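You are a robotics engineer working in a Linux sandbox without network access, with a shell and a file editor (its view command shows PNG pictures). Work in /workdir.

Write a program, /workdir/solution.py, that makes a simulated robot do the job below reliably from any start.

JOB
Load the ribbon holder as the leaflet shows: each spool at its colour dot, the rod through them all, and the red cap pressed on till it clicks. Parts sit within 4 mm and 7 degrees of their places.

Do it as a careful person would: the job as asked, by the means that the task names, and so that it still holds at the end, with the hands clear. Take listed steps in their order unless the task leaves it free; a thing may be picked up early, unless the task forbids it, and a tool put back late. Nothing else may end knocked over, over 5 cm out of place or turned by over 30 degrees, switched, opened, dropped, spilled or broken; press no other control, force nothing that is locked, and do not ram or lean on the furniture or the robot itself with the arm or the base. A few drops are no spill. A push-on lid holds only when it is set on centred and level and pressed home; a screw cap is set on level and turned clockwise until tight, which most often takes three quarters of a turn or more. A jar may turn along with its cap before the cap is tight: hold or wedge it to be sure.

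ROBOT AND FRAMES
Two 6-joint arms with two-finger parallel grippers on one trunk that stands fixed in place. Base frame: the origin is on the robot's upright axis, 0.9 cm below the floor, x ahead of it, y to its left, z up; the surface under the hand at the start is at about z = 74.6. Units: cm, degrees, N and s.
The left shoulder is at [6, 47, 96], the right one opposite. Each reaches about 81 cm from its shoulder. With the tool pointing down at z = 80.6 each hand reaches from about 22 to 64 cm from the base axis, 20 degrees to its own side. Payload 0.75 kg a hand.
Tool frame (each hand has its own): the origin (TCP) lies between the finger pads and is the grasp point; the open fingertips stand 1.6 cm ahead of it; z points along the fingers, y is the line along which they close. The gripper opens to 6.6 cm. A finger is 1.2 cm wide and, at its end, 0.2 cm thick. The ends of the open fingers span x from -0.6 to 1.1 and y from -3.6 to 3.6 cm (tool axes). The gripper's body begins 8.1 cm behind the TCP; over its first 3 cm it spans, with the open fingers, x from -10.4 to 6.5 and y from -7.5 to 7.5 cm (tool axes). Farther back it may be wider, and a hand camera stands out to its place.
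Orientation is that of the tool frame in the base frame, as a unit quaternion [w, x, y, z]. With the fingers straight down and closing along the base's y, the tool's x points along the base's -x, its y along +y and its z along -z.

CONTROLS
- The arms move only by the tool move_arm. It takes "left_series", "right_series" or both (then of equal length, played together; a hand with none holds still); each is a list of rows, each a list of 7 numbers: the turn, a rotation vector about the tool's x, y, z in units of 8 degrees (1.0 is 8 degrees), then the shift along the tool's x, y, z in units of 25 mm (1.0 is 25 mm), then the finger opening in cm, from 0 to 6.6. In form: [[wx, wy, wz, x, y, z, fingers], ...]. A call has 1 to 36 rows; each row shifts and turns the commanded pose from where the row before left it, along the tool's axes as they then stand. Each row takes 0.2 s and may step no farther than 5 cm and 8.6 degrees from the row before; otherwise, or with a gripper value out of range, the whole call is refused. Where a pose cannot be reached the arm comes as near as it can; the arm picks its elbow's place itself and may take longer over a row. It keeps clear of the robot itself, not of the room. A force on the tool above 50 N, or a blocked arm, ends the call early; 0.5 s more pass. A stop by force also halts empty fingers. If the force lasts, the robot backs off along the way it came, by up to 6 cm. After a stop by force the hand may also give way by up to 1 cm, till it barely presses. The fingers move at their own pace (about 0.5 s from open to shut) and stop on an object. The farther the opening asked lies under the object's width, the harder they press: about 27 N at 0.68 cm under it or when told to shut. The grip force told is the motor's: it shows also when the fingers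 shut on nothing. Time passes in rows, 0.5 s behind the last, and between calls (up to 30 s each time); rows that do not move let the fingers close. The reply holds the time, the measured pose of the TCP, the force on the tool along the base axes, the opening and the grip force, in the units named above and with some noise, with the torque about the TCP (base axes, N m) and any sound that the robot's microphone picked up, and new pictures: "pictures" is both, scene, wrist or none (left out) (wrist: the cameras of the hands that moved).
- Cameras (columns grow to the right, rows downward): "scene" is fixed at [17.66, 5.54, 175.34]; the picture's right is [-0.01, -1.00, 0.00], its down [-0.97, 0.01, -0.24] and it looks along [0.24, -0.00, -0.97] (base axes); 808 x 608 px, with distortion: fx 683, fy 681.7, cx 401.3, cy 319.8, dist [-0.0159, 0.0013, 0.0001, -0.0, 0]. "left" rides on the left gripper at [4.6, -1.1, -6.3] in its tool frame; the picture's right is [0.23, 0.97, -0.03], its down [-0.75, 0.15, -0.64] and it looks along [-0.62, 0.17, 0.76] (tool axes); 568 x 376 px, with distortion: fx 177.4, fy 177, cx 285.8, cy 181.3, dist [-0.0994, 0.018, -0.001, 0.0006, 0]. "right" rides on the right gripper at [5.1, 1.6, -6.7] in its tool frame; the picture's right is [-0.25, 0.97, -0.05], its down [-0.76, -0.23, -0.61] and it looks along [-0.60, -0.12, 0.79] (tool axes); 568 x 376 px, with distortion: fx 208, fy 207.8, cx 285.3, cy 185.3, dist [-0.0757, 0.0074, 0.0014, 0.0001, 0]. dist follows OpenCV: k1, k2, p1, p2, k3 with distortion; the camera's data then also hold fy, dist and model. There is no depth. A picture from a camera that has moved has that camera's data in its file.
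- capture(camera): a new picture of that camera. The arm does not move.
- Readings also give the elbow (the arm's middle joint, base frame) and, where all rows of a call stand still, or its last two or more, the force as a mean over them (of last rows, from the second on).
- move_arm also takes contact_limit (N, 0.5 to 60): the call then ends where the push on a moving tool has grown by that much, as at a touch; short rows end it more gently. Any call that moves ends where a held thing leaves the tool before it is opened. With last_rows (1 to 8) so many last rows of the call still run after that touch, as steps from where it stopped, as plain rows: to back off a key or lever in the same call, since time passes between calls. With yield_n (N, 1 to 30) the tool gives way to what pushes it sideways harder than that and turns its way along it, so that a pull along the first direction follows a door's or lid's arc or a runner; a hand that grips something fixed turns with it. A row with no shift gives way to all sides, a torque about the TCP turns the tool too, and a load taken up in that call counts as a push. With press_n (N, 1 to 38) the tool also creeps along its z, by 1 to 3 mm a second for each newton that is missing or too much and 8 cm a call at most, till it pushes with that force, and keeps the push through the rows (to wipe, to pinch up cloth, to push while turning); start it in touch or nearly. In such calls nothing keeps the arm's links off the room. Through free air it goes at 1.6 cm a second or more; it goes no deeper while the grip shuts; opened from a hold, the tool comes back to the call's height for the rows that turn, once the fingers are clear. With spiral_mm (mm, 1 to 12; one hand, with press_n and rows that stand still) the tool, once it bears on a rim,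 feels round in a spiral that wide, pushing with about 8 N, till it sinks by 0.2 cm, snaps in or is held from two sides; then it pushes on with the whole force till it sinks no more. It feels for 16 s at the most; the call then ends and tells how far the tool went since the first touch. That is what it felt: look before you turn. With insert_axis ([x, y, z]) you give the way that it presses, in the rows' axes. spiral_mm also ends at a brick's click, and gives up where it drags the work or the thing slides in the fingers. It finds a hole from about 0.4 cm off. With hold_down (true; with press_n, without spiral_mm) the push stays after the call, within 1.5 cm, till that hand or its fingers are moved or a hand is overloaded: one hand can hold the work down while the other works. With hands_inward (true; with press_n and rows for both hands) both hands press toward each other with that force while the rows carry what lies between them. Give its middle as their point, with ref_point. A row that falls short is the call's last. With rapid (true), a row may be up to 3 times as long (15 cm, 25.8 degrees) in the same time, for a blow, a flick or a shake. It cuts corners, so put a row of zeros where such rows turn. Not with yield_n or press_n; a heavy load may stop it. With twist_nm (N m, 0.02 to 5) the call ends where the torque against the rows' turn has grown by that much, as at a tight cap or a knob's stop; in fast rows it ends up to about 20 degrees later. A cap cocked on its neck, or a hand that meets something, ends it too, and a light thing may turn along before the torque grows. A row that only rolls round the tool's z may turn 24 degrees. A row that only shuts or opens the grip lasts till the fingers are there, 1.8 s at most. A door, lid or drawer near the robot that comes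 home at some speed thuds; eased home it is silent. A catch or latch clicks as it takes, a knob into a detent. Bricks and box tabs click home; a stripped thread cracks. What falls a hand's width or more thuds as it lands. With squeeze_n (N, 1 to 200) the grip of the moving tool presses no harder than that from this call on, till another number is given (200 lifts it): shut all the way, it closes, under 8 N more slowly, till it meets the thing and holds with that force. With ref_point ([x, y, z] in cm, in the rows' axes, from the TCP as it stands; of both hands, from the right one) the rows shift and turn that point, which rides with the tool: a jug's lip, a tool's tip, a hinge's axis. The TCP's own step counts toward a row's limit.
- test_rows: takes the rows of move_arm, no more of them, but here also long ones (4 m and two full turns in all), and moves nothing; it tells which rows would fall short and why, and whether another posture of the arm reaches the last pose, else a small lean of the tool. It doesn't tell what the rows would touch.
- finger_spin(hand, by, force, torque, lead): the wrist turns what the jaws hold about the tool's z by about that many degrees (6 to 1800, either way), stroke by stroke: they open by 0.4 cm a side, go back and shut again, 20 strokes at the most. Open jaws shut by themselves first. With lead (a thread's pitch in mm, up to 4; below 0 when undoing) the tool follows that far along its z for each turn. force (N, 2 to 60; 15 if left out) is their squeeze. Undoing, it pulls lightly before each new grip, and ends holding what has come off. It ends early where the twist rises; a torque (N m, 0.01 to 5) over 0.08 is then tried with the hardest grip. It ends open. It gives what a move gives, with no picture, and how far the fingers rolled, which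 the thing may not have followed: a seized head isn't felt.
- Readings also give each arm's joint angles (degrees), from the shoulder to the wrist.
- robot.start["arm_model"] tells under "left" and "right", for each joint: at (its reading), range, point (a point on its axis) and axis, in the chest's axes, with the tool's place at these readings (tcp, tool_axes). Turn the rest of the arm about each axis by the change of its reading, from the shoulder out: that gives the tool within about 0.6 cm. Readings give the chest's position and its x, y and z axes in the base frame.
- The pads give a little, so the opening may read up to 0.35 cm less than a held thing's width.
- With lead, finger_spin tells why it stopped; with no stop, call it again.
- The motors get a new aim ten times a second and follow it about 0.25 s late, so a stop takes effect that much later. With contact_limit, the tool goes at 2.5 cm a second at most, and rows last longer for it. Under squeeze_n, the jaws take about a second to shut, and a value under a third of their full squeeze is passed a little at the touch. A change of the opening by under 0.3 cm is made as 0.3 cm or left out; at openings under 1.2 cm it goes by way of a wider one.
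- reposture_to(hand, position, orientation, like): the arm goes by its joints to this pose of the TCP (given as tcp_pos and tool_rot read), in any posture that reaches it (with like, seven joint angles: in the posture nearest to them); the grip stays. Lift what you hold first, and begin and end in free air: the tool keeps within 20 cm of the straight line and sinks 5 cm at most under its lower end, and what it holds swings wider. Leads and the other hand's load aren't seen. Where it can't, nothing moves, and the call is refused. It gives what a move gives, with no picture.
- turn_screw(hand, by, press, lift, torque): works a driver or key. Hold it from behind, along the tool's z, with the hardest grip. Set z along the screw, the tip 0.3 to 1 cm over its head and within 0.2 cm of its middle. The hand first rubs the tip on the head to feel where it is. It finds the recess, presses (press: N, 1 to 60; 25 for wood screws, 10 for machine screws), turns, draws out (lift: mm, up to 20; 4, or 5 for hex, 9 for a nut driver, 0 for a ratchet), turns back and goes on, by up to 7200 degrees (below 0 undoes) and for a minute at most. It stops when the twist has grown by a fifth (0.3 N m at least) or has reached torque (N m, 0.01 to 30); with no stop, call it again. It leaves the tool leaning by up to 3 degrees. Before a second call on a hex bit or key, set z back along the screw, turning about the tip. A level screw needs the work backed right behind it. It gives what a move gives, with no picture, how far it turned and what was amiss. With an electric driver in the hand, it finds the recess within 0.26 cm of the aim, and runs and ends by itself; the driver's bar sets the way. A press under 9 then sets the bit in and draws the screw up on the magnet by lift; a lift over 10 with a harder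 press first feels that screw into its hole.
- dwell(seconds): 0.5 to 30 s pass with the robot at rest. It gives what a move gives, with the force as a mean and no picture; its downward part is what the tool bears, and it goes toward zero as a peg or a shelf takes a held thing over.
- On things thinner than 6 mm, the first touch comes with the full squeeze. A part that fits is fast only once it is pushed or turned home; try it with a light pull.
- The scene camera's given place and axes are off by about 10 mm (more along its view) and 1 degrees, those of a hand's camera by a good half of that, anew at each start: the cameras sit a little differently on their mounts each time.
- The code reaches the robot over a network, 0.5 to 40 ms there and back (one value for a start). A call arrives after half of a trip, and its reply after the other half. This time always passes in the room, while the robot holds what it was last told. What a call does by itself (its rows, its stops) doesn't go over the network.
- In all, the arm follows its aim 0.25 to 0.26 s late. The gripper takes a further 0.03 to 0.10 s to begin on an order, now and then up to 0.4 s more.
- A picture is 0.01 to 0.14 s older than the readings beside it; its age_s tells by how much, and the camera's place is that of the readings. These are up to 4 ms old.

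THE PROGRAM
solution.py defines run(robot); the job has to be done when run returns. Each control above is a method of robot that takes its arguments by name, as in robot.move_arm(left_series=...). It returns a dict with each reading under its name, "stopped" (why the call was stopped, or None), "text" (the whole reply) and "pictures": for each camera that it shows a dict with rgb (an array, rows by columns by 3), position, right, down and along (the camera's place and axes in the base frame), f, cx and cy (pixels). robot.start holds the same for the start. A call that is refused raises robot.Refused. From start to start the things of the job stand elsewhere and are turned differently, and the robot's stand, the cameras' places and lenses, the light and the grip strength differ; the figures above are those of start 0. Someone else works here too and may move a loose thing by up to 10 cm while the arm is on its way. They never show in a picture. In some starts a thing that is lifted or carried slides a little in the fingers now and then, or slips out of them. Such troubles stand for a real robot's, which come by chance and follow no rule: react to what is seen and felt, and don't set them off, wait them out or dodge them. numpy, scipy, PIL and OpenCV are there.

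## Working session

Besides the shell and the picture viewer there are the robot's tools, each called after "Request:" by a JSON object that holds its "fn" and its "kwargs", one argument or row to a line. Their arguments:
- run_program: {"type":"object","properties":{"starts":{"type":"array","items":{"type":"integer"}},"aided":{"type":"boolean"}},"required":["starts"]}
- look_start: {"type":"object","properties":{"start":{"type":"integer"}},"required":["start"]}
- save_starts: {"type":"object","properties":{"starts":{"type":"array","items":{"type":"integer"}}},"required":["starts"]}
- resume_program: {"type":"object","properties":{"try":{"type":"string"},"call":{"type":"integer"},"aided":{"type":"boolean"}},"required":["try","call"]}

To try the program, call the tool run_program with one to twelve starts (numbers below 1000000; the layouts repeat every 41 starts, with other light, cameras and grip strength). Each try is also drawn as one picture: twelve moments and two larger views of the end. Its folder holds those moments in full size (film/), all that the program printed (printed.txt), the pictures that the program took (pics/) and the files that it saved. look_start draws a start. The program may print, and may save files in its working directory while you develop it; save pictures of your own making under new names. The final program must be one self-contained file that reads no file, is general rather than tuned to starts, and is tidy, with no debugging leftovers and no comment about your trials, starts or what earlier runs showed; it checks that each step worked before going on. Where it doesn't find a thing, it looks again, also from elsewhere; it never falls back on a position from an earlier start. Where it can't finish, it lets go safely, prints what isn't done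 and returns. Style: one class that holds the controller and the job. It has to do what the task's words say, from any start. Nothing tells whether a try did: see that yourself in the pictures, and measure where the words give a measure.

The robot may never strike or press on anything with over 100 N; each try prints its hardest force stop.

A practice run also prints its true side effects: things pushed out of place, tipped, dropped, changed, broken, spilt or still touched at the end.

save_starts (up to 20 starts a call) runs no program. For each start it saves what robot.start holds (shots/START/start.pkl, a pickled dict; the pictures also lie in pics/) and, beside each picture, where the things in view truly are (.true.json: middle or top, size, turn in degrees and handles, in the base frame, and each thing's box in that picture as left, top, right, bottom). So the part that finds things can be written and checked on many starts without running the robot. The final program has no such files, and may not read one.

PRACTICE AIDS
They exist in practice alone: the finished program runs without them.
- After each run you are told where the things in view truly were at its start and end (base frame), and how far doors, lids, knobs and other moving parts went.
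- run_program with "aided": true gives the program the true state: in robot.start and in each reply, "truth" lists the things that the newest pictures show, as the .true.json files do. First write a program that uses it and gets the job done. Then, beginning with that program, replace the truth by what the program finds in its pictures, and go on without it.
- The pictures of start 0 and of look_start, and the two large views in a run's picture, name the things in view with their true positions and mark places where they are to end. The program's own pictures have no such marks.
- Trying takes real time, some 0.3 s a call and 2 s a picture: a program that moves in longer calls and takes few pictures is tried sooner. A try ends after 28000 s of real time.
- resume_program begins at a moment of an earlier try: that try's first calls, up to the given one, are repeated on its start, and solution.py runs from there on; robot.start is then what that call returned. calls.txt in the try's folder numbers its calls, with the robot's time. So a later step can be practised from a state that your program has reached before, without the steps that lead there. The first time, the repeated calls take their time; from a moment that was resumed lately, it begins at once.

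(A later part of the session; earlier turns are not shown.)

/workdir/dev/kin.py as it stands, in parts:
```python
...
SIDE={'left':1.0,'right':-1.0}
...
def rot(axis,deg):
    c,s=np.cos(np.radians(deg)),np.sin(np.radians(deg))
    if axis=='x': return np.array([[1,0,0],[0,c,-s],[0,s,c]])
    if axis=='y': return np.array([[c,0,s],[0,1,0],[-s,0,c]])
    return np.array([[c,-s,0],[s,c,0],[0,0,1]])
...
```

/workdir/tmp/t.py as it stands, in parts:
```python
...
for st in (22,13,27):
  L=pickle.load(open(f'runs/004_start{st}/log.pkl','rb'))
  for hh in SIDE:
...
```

View /workdir/tmp/v.png

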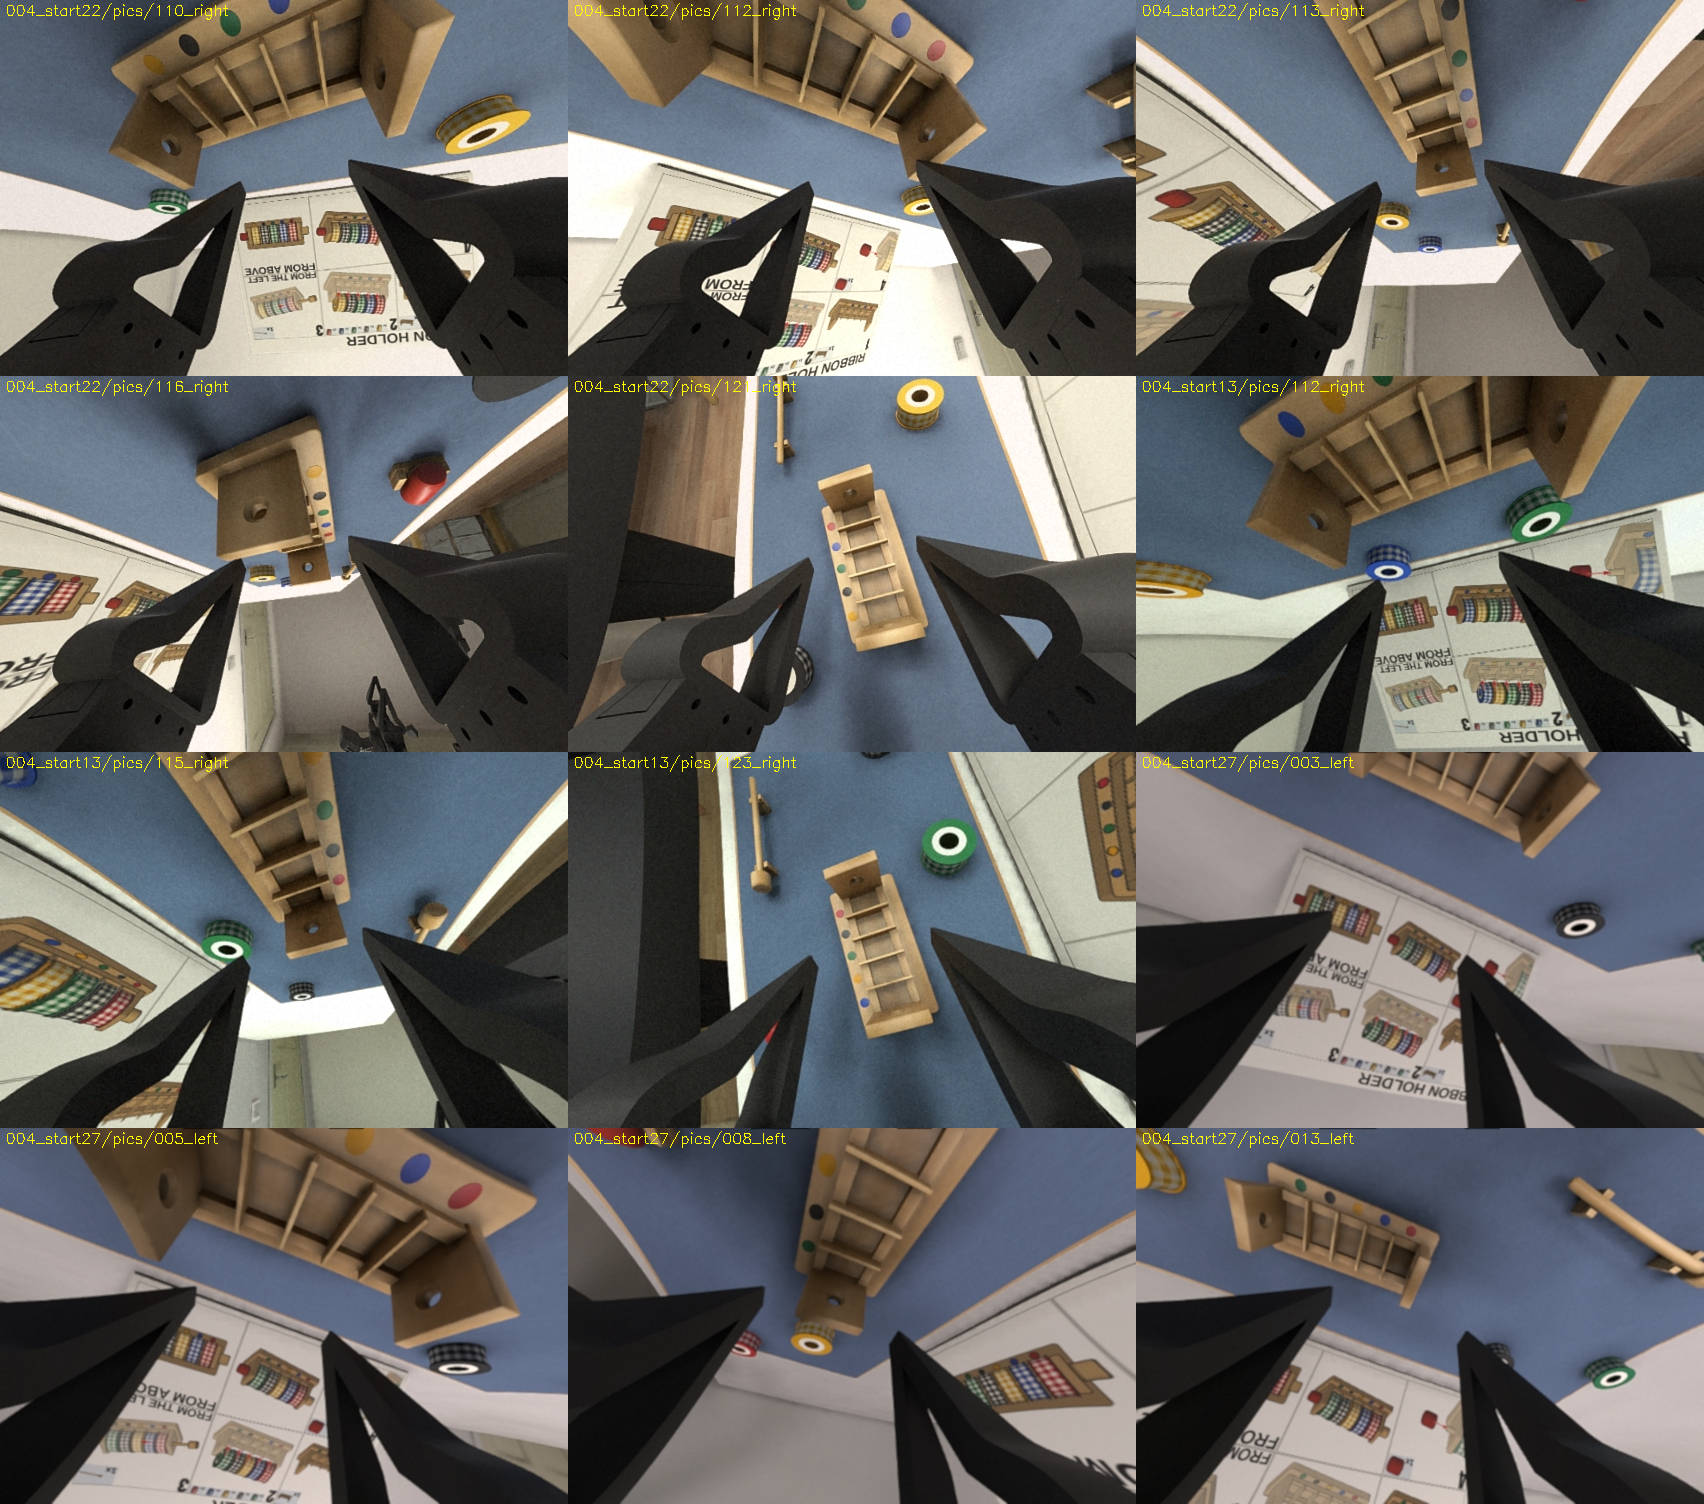

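```bash
cd /workdir; cat > dev/vis0.py <<'E'
import numpy as np,cv2,json
from scipy.spatial.transform import Rotation
def load(path):
    c=json.load(open(path+'.json')); c['rgb']=cv2.imread(path+'.png')[:,:,::-1].copy(); return c
def camR(c): return np.array([c['right'],c['down'],c['along']]).T
def proj(c,X):
    X=np.asarray(X,float);z=np.maximum(X[...,2],1e-3);x=X[...,0]/z;y=X[...,1]/z;k1,k2,p1,p2,k3=c['dist'];r=np.minimum(x*x+y*y,9)
    g=1+k1*r+k2*r*r
    return np.stack([c['f']*(x*g+2*p1*x*y+p2*(r+2*x*x))+c['cx'],c['fy']*(y*g+p1*(r+2*y*y)+2*p2*x*y)+c['cy']],-1)
def zoom(c,box,k,grid=10):
    x0,y0,x1,y1=box
    im=cv2.resize(c['rgb'][y0:y1,x0:x1,::-1],None,fx=k,fy=k,interpolation=cv2.INTER_CUBIC)
    return im
E
python3 - <<'E'
import sys;sys.path.insert(0,'dev')
from vis0 import *
a=load('runs/004_start22/pics/110_right');b=load('runs/004_start22/pics/116_right')
A=zoom(a,(100,0,540,200),4);B=zoom(b,(180,30,460,220),5)
g=lambda I:(255*(I/255.)**0.75).astype(np.uint8)
cv2.imwrite('tmp/v.png',g(A));cv2.imwrite('tmp/v2.png',g(B))
E
```

```text
(no output)
```

View /workdir/tmp/v.png

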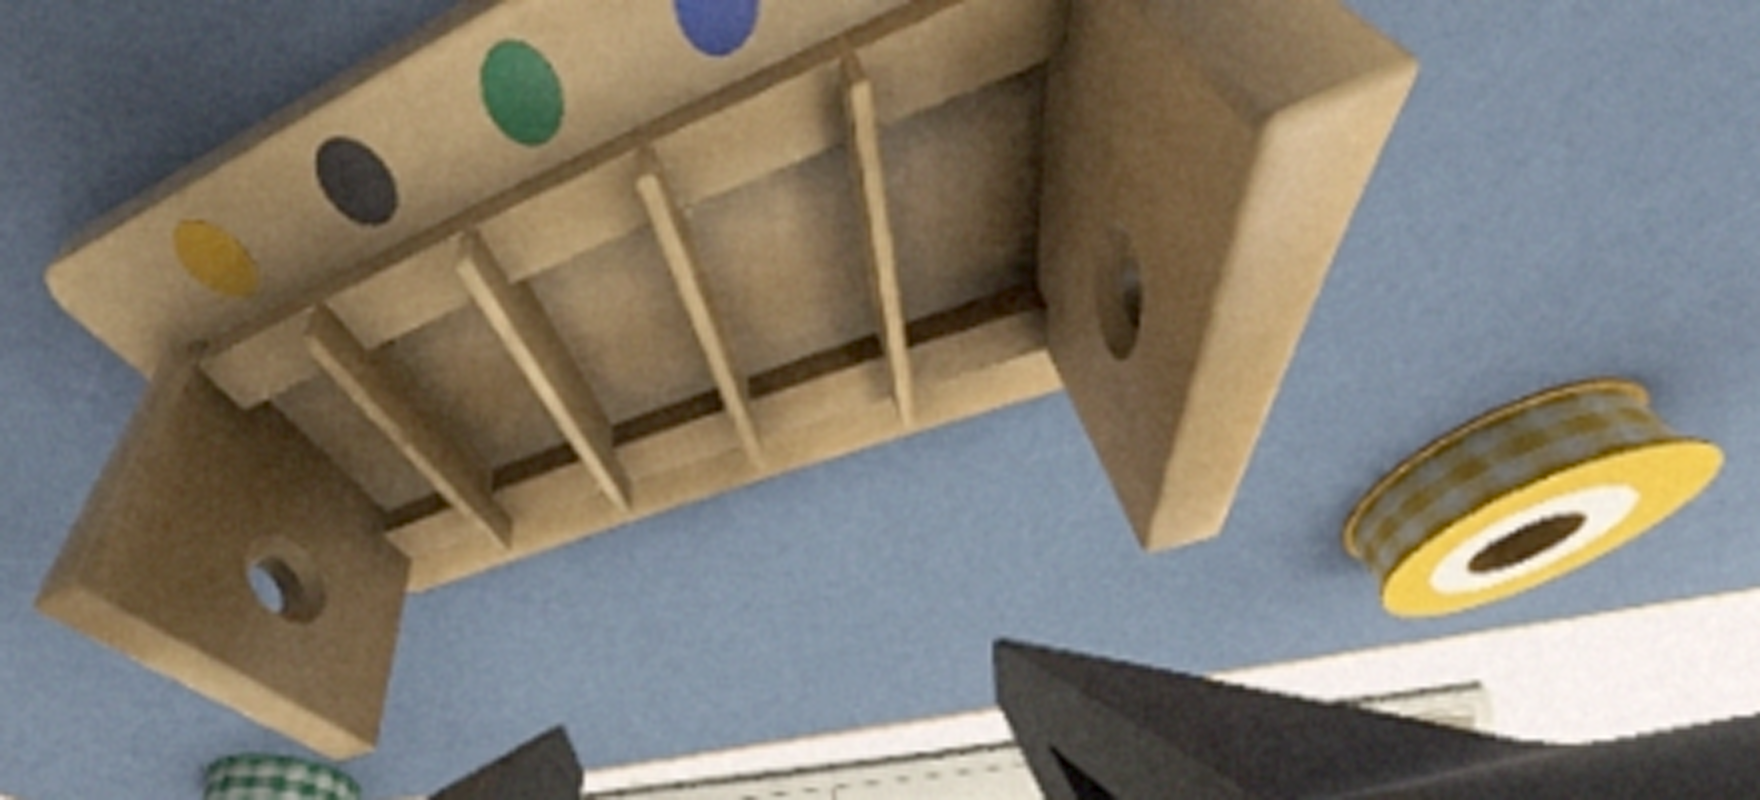

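View /workdir/tmp/v2.png

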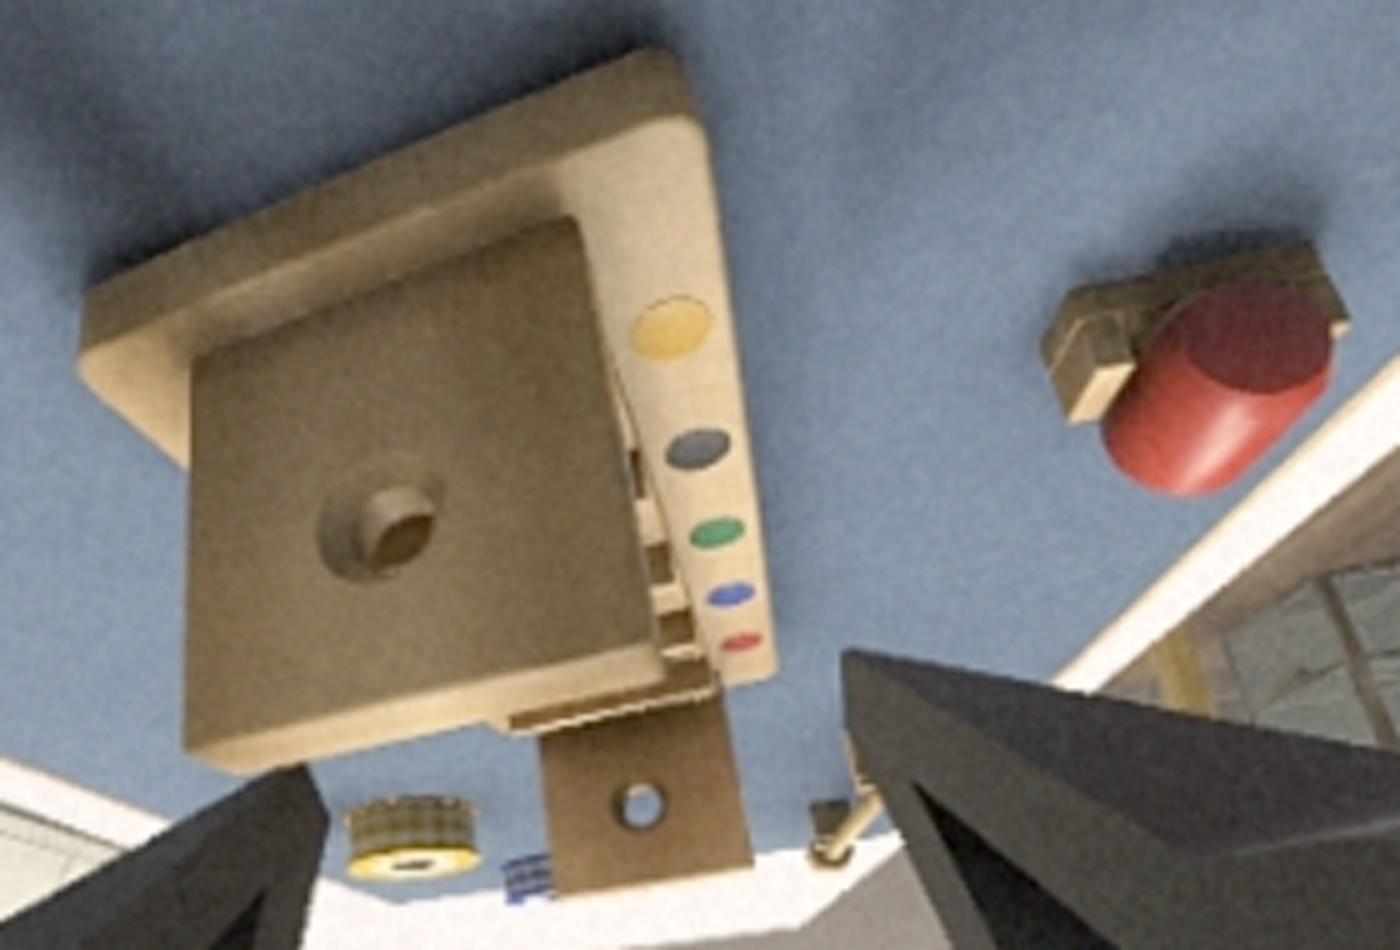

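```bash
cd /workdir; cat > tmp/ba.py <<'E'
import sys;sys.path.insert(0,'dev')
from vis0 import *
from scipy.optimize import least_squares
np.set_printoptions(precision=3,suppress=True,linewidth=200)
a=load('runs/004_start22/pics/110_right');b=load('runs/004_start22/pics/116_right')
G=dict(p=2.4,dy=3,t=.8,wi=6,wo=6.8,ww=2.4,H=6.1,dw=2.3,dh=2.,hz=3.7,ri=1.5,ro=2.3,rh=1.4,L=7.55,W=3.75)
def pts(g):
    globals().update(g)
    A=[((2*p,-dy,t),(216,258)),((p,-dy,t),(357,181)),((0,-dy,t),(522,92)),((wo,-ww,H),(36,604)),((wi,ww,H),(376,750)),((wo,ww,H),(333,759)),((wi,ww,t),(410,562)),((wi,-ww,t),(200,343)),
    ((-wo,-ww,H),(1420,63)),((-wi,-ww,H),(1268,122)),((-wi,ww,H),(1147,552)),((-wo,ww,H),(1222,537)),
    ((1.5*p,-dw,dh),(312,340)),((1.5*p,dw,dh),(506,543)),((.5*p,-dw,dh),(464,263)),((.5*p,dw,dh),(627,505)),((-.5*p,-dw,dh),(646,182)),((-.5*p,dw,dh),(757,465)),((-1.5*p,-dw,dh),(860,85)),((-1.5*p,dw,dh),(907,420)),
    ((wi,0,hz),(287,580)),((-wi,0,hz),(1119,293)),((wi,-ro,rh),(203,362)),((wi,-ri,rh),(247,408)),((wi,ri,rh),(387,533)),((wi,ri,t),(385,515)),((-wi,ri,rh),(1042,308)),((-wi,ri,t),(1036,285)),((-wi,ro,rh),(1050,348)),((-wi,-ri,rh),(1045,65))]
    B=[((k*p,-dy,t),u) for k,u in zip((2,1,0,-1,-2),[(671,328),(698,448),(717,532),(730,594),(741,641)])]+[((wo,-ww,t),(578,214)),((wo,ww,t),(192,357)),((wo,-ww,H),(653,640)),((wo,ww,H),(183,750)),((wi,-ww,H),(664,676)),((wi,ww,H),(240,777)),((wo,0,hz),(383,518)),((-wi,-ww,H),(755,867)),((-wi,ww,H),(554,898)),((-wi,0,hz),(638,806)),((L,-W,t),(703,100)),((L,W,t),(70,355)),((L,-W,0),(672,35)),((L,W,0),(82,295)),((-L,-W,t),(780,682))]
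    return A,B
def res(x):
    g=dict(zip(G,x[12:]));r=[(g['L']-7.565)*30]
    for i,(c,S,o,k) in enumerate(zip((a,b),pts(g),((100,0),(180,30)),(4,5))):
        P=np.array([s[0] for s in S]);u=(np.array([s[1] for s in S])+.5)/k-.5+o
        Wd=(Rotation.from_rotvec(x[i*6:i*6+3])*Rotation.from_euler('z',-87,degrees=True)).apply(P)+[46.4,-6,72.4]+x[i*6+3:i*6+6]
        r+=list((proj(c,(Wd-c['position'])@camR(c))-u).ravel())
    return np.array(r)
s=least_squares(res,np.r_[np.zeros(12),list(G.values())],loss='soft_l1',f_scale=.5)
print(np.std(s.fun),np.degrees(s.x[:3]),s.x[3:6],np.degrees(s.x[6:9]),s.x[9:12]);print({k:round(v,3) for k,v in zip(G,s.x[12:].tolist())})
E
python3 tmp/ba.py
python3 - <<'E'
import json,numpy as np
R=[]
for s in range(40):
    T={}
    for cam in ('scene','left','right'):
        for t in json.load(open(f'/workdir/shots/{s}/pics/000_{cam}.true.json'))['things']: T[t['name']]=t
    b=T['blue project board'];sx=b['size'][0]/70;sr=b['size'][1]/32
    sp=[t for n,t in T.items() if 'spool' in n][0];h=T['ribbon holder'];z0=h['foot_top_z'][0]
    a=np.radians(b['yaw']);M=np.array([[np.cos(a),np.sin(a)],[-np.sin(a),np.cos(a)]])
    rel=lambda n:M@(np.array(T[n]['centre'][:2])-b['centre'][:2])/[sx,sr]
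    R.append([sx,sr,h['size'][0]/sx,h['size'][1]/sr,h['size'][2]/sr,sp['size'][0]/sr,sp['size'][2]/sx,T['ribbon rod']['size'][0]/sr,T['ribbon rod']['size'][2]/sx,T['rod end cap']['size'][0]/sr,T['rod end cap']['size'][2]/sx,(T['ribbon rod']['centre'][2]-z0)/sr,(T['rod end cap']['centre'][2]-z0)/sr,z0-b['foot_top_z'][0],*rel('ribbon holder'),*rel('ribbon rod'),*rel('rod end cap')])
np.set_printoptions(precision=3,suppress=True,linewidth=220)
R=np.array(R);print(R.mean(0));print(R.std(0));print(R.min(0));print(R.max(0))
E
```

```text
1.0522634064224188 [-1.246  1.476  2.428] [ 0.423 -1.655 -0.504] [2.567 0.962 3.51 ] [0.473 1.008 0.63 ]
{'p': 2.456, 'dy': 3.043, 't': 0.953, 'wi': 6.044, 'wo': 6.921, 'ww': 2.317, 'H': 5.811, 'dw': 2.178, 'dh': 2.221, 'hz': 3.882, 'ri': 1.464, 'ro': 2.229, 'rh': 1.48, 'L': 7.565, 'W': 3.593}
[  1.015   0.992  14.944   7.373   6.014   5.228   2.076   2.135  17.313   2.135   2.076   2.12    1.634   0.585   1.211   0.239 -16.795 -10.231   8.135 -10.747]
[0.023 0.024 0.027 0.028 0.032 0.028 0.031 0.031 0.03  0.031 0.031 0.048 0.042 0.036 3.902 2.781 0.06  0.086 0.07  0.072]
[  0.979   0.953  14.891   7.32    5.961   5.184   2.033   2.087  17.26    2.087   2.033   2.036   1.548   0.5    -6.799  -5.66  -16.967 -10.389   8.015 -10.864]
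[  1.056   1.031  15.      7.425   6.067   5.284   2.127   2.182  17.372   2.182   2.127   2.203   1.7     0.6     7.448   5.5   -16.682 -10.067   8.261 -10.521]
```

```bash
cd /workdir; cat > tmp/cal.py <<'E'
import sys;sys.path.insert(0,'dev')
from vis0 import *
from kin import *
import pickle
from scipy.optimize import least_squares
np.set_printoptions(precision=3,suppress=True,linewidth=200)
G=dict(L=7.6,W=3.657,t=.95,wi=6.1,wo=6.95,ww=2.36,H=5.966,p=2.46,dy=3.05,dr=.42,rb=.1,rb0=.03,dz=.97)
unit=lambda v:v/np.linalg.norm(v,axis=-1,keepdims=True)
def boxes(g): return [((-g['L'],-g['W'],0),(g['L'],g['W'],g['t']),g['rb0'],.6),((g['wi'],-g['ww'],g['t']-.3),(g['wo'],g['ww'],g['H']),g['rb'],.25),((-g['wo'],-g['ww'],g['t']-.3),(-g['wi'],g['ww'],g['H']),g['rb'],.25)]
def hits(bx,eye,P,far):
    d=P-eye;out=np.zeros(len(P),bool)
    for b in bx:
        with np.errstate(all='ignore'): a=(np.array(b[0])-eye)/d;c=(np.array(b[1])-eye)/d
        t0=np.minimum(a,c).max(1);t1=np.maximum(a,c).min(1);out|=(t0<t1)&(t1>0)&(t0<far)
    return out
CN=[[46,20,0],[2,14,14],[2,14,14]]
def samples(g,eye):
    P=[];T=[];N=[]
    for (lo,hi,r,m),cn in zip(boxes(g),CN):
        lo=np.array(lo);hi=np.array(hi);c=(lo+hi)/2;h=(hi-lo)/2
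        for a in range(3):
            if not cn[a]: continue
            for s1 in(-1,1):
                for s2 in(-1,1):
                    o=np.zeros(3);o[(a+1)%3]=s1;o[(a+2)%3]=s2;t=np.eye(3)[a]
                    core=c+o*(h-r)+np.linspace(-1,1,cn[a])[:,None]*t*(h[a]-m)
                    n=unit(np.cross(t,eye-core));n*=np.sign(n@o)[:,None]
                    P.append(core+r*n);N.append(n);T.append(np.tile(t,(cn[a],1)))
    k=sum(map(len,P));a=np.arange(12)*np.pi/6;e=np.c_[np.cos(a),np.sin(a),0*a]
    for i in range(5):
        P.append([(i-2)*g['p'],-g['dy'],g['dz']]+e*g['dr']);N.append(e);T.append(np.cross([0,0,1],e))
    return np.vstack(P),np.vstack(T),np.vstack(N),np.r_[np.full(k,-1),np.repeat(np.arange(5),12)]
COL=dict(r=(200,70,75),k=(75,75,80),g=(60,130,85),b=(70,90,190),y=(220,170,50));WOOD=unit(np.array([200,160,112.]))
def key(c): c=np.array(c,float);return unit(c-(c@WOOD)*WOOD)
GAM=1.0
def measure(c,R,t,sc,g,order,reach):
    eye=(-R.T@t)/sc;P,T,N,kind=samples(g,eye);bx=boxes(g)+[((-6.1,-2.25,0),(6.1,2.25,1.5))]+[((x-.1,-2.25,0),(x+.1,2.25,2.25)) for x in np.arange(-1.5,2)*2.46]
    ok=np.where(kind<0,~hits(bx,eye,P+.15*N,9),~hits(bx[1:],eye,P+.1*N,.99))
    f=lambda X:proj(c,(X*sc)@R.T+t)
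    u=f(P);tn=unit(f(P+.01*T)-u);n=np.c_[-tn[:,1],tn[:,0]];n*=np.sign(((f(P+.01*N)-u)*n).sum(1))[:,None]
    h,w=c['rgb'].shape[:2];ok&=(u>3).all(1)&(u[:,0]<w-4)&(u[:,1]<h-4)&(((P*sc)@R.T+t)[:,2]>1)
    K=np.array([-key(COL[o]) for o in order]+[key((90,115,145))])[kind]
    s=np.arange(-reach-2,reach+2.01,.5)
    im=c.setdefault('f32',(255*(c['rgb']/255.)**GAM).astype(np.float32))
    pr=0
    for o in(-1,0,1):
        Q=(u[:,None]+s[None,:,None]*n[:,None]+o*tn[:,None]*np.where(kind<0,1.2,.5)[:,None,None]).astype(np.float32);pr=pr+cv2.remap(im,Q[...,0],Q[...,1],cv2.INTER_LINEAR,borderMode=cv2.BORDER_REPLICATE)/3
    from scipy.ndimage import gaussian_filter1d
    d=gaussian_filter1d((pr*K[:,None]).sum(2),1.6,axis=1,order=1,mode='nearest')
    wood=(pr[...,0]-pr[...,2])>.12*(pr[...,0]+pr[...,2])+3
    gate=np.where(kind[:,None]<0,np.roll(wood,4,1),np.roll(wood,-4,1))
    sc_=np.where(gate&(d>=np.roll(d,1,1))&(d>=np.roll(d,-1,1)),d,0)*np.exp(-.5*(s/reach)**2);sc_[:,:4]=0;sc_[:,-4:]=0
    j=sc_.argmax(1).clip(1,len(s)-2);i=np.arange(len(P));ok&=sc_[i,j]>1.0
    a,b,e=d[i,j-1],d[i,j],d[i,j+1];off=s[j]+.25*(a-e)/np.minimum(a-2*b+e,-1e-6)
    return ok,u+off[:,None]*n,n,u
def resid(c,R,t,sc,g,m):
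    ok,q,n,_=m;P=samples(g,(-R.T@t)/sc)[0][ok]
    return ((proj(c,(P*sc)@R.T+t)-q[ok])*n[ok]).sum(1)
def step(R,t,x): return R@Rotation.from_rotvec(x[:3]).as_matrix(),t+x[3:6]
def fit(c,R,t,sc,g,order,reaches=(20,14,10,6,4,2,2)):
    for reach in reaches:
        m=measure(c,R,t,sc,g,order,reach);ok,q,n,_=m
        if ok.sum()<20: return R,t,m,9
        P=samples(g,(-R.T@t)/sc)[0][ok]*sc
        def f(x):
            R1,t1=step(R,t,x);return np.r_[((proj(c,P@R1.T+t1)-q[ok])*n[ok]).sum(1),x[:3]*reach*10]
        s=least_squares(f,np.zeros(6),loss='cauchy',f_scale=reach/4,max_nfev=15);R,t=step(R,t,s.x)
    return R,t,m,np.median(abs(s.fun[:-3]))
def draw(c,m,k=2):
    im=cv2.resize(c['rgb'][:,:,::-1],None,fx=k,fy=k,interpolation=cv2.INTER_CUBIC)
    for p in m[3][m[0]]: cv2.circle(im,tuple(np.round((p+.5)*k-.5).astype(int).tolist()),1,(0,0,255),-1)
    return im
ST={22:('rbgky',70.7,32.5),13:('rkgyb',69.1,31.3),27:('rbykg',None,None)}
if __name__=='__main__':
    D=[]
    for st,(order,_,_) in ST.items():
        L=pickle.load(open(f'runs/004_start{st}/log.pkl','rb'));b=[t for t in L[0][3]['truth'] if 'board' in t['name']][0]
        sc=np.array([b['size'][0]/70/1.0175]+[b['size'][1]/32/.992]*2)
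        for i,(tag,h,q,d) in enumerate(L):
            if not h or h not in d['pictures'] or tag=='park': continue
            c=d['pictures'][h];H=[t for t in d['truth'] if 'holder' in t['name']][0]
            Rc=camR(c);R=Rc.T@rot('z',H['yaw']);t=Rc.T@(np.array(H['centre'])-[0,0,2.983*sc[1]]-c['position'])
            best=None
            for dx,dy in((0,0),(5,0),(-5,0),(0,5),(0,-5)):
                Q=rot('x',dx)@rot('y',dy);r=fit(c,Q@R,Q@t,sc,G,order)
                if best is None or r[2][0].sum()>best[2][0].sum(): best=r
            R,t,m,e=best;D.append(dict(st=st,i=i,h=h,tag=tag,c=c,R=R,t=t,sc=sc,order=order,H=H,d=d,q=q,n=m[0].sum(),e=e))
        print(st,sc,[(int(x['n']),round(float(x['e']),2)) for x in D if x['st']==st and x['tag']=='view'])
    pickle.dump(D,open('tmp/D.pkl','wb'))
E
time python3 tmp/cal.py
cat > tmp/cal2.py <<'E'
import sys;sys.path.insert(0,'tmp')
from cal import *
import cal
D=pickle.load(open('tmp/D.pkl','rb'))
def run(S,g,gam):
    cal.GAM=gam
    for x in S: x['c'].pop('f32',None)
    g=dict(g);keys=[k for k in g if k!='L']
    for it in range(4):
        Hs=np.zeros((len(keys),)*2);bs=np.zeros(len(keys));E=[]
        for x in S:
            x['R'],x['t'],m,e=fit(x['c'],x['R'],x['t'],x['sc'],g,x['order'],(3,2));x['n']=m[0].sum();x['e']=e
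            f=lambda z:resid(x['c'],*step(x['R'],x['t'],z[:6]),x['sc'],{**g,**{k:g[k]+v for k,v in zip(keys,z[6:])}},m)
            n=6+len(keys);r=f(np.zeros(n));J=np.array([(f(np.eye(n)[i]*1e-4)-r)/1e-4 for i in range(n)]).T;w=1/(1+(r/.4)**2)
            A=J.T@(J*w[:,None]);b=J.T@(w*r);K=np.linalg.solve(A[:6,:6],A[:6,6:]);Hs+=A[6:,6:]-A[6:,:6]@K;bs+=b[6:]-K.T@b[:6];E+=list(abs(r))
        dz=-np.linalg.solve(Hs+np.eye(len(keys))*10,bs)
        for k,v in zip(keys,dz): g[k]+=v
    print(gam,len(S),round(np.median(E),3),{k:round(float(v),3) for k,v in g.items()});return g
V=[x for x in D if x['tag']=='view' and x['n']>50 and x['e']<.5]
for gam in(1.0,1.6):
    for st in ST:
        for h in SIDE: run([x for x in V if x['st']==st and x['h']==h],G,gam)
    g=run(V,G,gam)
E
time python3 tmp/cal2.py
```

```text
22 [0.993 1.024 1.024] [(197, 0.35), (140, 0.46), (206, 0.28), (228, 0.39), (107, 0.25), (136, 0.4), (161, 0.49), (135, 0.27), (170, 0.43), (258, 0.54), (251, 0.39), (171, 0.43), (252, 0.4), (256, 0.66), (191, 0.49)]
13 [0.97  0.986 0.986] [(108, 0.21), (101, 0.19), (183, 0.35), (118, 0.26), (104, 0.32), (236, 0.51), (244, 0.53), (130, 0.28), (122, 0.33), (161, 0.48), (227, 0.61), (227, 0.56), (153, 0.36), (277, 0.49), (239, 0.59), (253, 0.64)]
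27 [0.995 0.961 0.961] [(92, 0.18), (111, 0.35), (126, 0.27), (101, 0.14), (117, 0.36), (184, 0.35), (166, 0.5), (144, 0.43), (273, 0.51), (193, 0.46), (199, 0.54), (101, 0.26), (119, 0.29), (115, 0.24), (150, 0.28), (130, 0.4), (111, 0.26), (163, 0.46), (147, 0.22), (122, 0.42)]
1.0 4 0.251 {'L': 7.6, 'W': 3.734, 't': 1.374, 'wi': 6.025, 'wo': 7.05, 'ww': 2.321, 'H': 5.962, 'p': 2.451, 'dy': 2.938, 'dr': 0.406, 'rb': 0.302, 'rb0': 0.637, 'dz': 1.153}
1.0 9 0.333 {'L': 7.6, 'W': 3.638, 't': 0.523, 'wi': 5.82, 'wo': 6.868, 'ww': 2.284, 'H': 5.377, 'p': 2.382, 'dy': 2.902, 'dr': 0.413, 'rb': 0.358, 'rb0': 0.229, 'dz': 0.661}
1.0 5 0.206 {'L': 7.6, 'W': 3.669, 't': 0.979, 'wi': 5.952, 'wo': 7.005, 'ww': 2.319, 'H': 5.755, 'p': 2.435, 'dy': 2.932, 'dr': 0.447, 'rb': 0.312, 'rb0': 0.261, 'dz': 0.978}
1.0 5 0.258 {'L': 7.6, 'W': 3.697, 't': 0.44, 'wi': 5.974, 'wo': 7.057, 'ww': 2.342, 'H': 5.241, 'p': 2.443, 'dy': 2.947, 'dr': 0.43, 'rb': 0.334, 'rb0': 0.219, 'dz': 0.347}
1.0 9 0.324 {'L': 7.6, 'W': 3.676, 't': 0.569, 'wi': 5.926, 'wo': 7.016, 'ww': 2.325, 'H': 5.54, 'p': 2.425, 'dy': 2.958, 'dr': 0.431, 'rb': 0.376, 'rb0': 0.046, 'dz': 0.702}
1.0 9 0.246 {'L': 7.6, 'W': 3.639, 't': 1.253, 'wi': 5.938, 'wo': 7.016, 'ww': 2.336, 'H': 5.986, 'p': 2.452, 'dy': 2.999, 'dr': 0.458, 'rb': 0.376, 'rb0': 0.399, 'dz': 1.179}
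1.0 41 0.298 {'L': 7.6, 'W': 3.692, 't': 1.058, 'wi': 5.965, 'wo': 7.021, 'ww': 2.325, 'H': 5.688, 'p': 2.438, 'dy': 2.962, 'dr': 0.429, 'rb': 0.314, 'rb0': 0.476, 'dz': 0.866}
1.6 4 0.223 {'L': 7.6, 'W': 3.704, 't': 1.276, 'wi': 6.04, 'wo': 7.096, 'ww': 2.342, 'H': 5.904, 'p': 2.468, 'dy': 2.919, 'dr': 0.463, 'rb': 0.371, 'rb0': 0.629, 'dz': 1.099}
1.6 9 0.297 {'L': 7.6, 'W': 3.644, 't': 0.561, 'wi': 5.935, 'wo': 6.981, 'ww': 2.316, 'H': 5.482, 'p': 2.435, 'dy': 2.929, 'dr': 0.45, 'rb': 0.307, 'rb0': 0.077, 'dz': 0.735}
1.6 5 0.169 {'L': 7.6, 'W': 3.656, 't': 0.705, 'wi': 5.987, 'wo': 7.091, 'ww': 2.351, 'H': 5.439, 'p': 2.462, 'dy': 2.936, 'dr': 0.478, 'rb': 0.356, 'rb0': 0.326, 'dz': 0.635}
1.6 5 0.352 {'L': 7.6, 'W': 3.655, 't': 0.181, 'wi': 5.956, 'wo': 6.975, 'ww': 2.313, 'H': 5.108, 'p': 2.423, 'dy': 2.945, 'dr': 0.443, 'rb': 0.257, 'rb0': 0.078, 'dz': 0.35}
1.6 9 0.13 {'L': 7.6, 'W': 3.639, 't': 0.853, 'wi': 5.976, 'wo': 7.055, 'ww': 2.335, 'H': 5.713, 'p': 2.458, 'dy': 2.936, 'dr': 0.476, 'rb': 0.327, 'rb0': 0.115, 'dz': 0.93}
1.6 9 0.237 {'L': 7.6, 'W': 3.714, 't': 1.093, 'wi': 5.88, 'wo': 6.97, 'ww': 2.321, 'H': 5.816, 'p': 2.432, 'dy': 2.931, 'dr': 0.448, 'rb': 0.37, 'rb0': 0.541, 'dz': 1.039}
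1.6 41 0.258 {'L': 7.6, 'W': 3.653, 't': 0.713, 'wi': 5.952, 'wo': 7.013, 'ww': 2.324, 'H': 5.555, 'p': 2.444, 'dy': 2.937, 'dr': 0.461, 'rb': 0.317, 'rb0': 0.198, 'dz': 0.783}
real	1m6.221s
user	1m0.096s
sys	0m6.275s

real	0m32.287s
user	0m31.223s
sys	0m1.240s
```

```bash
cd /workdir; cat > tmp/t.py <<'E'
import sys;sys.path.insert(0,'tmp')
from cal import *
D=pickle.load(open('tmp/D.pkl','rb'))
V=[x for x in D if x['tag']=='view' and x['st']==22 and x['h']=='right']
def crop(x,k=4,w=800,h=700):
    m=measure(x['c'],x['R'],x['t'],x['sc'],G,x['order'],3)
    im=draw(x['c'],m,k);c=m[3][m[0]].mean(0)*k
    im=cv2.dilate((im==[0,0,255]).all(2).astype(np.uint8),np.ones((2,2)))[...,None]*np.uint8([0,0,255])|im
    return cv2.getRectSubPix(im,(w,h),tuple(c.tolist()))
cv2.imwrite('tmp/v.png',np.vstack([np.hstack([crop(V[0],h=500),crop(V[1],3,h=500)]),np.hstack([crop(V[-2]),crop(V[-1])])]))
E
python3 tmp/t.py
```

```text
(no output)
```

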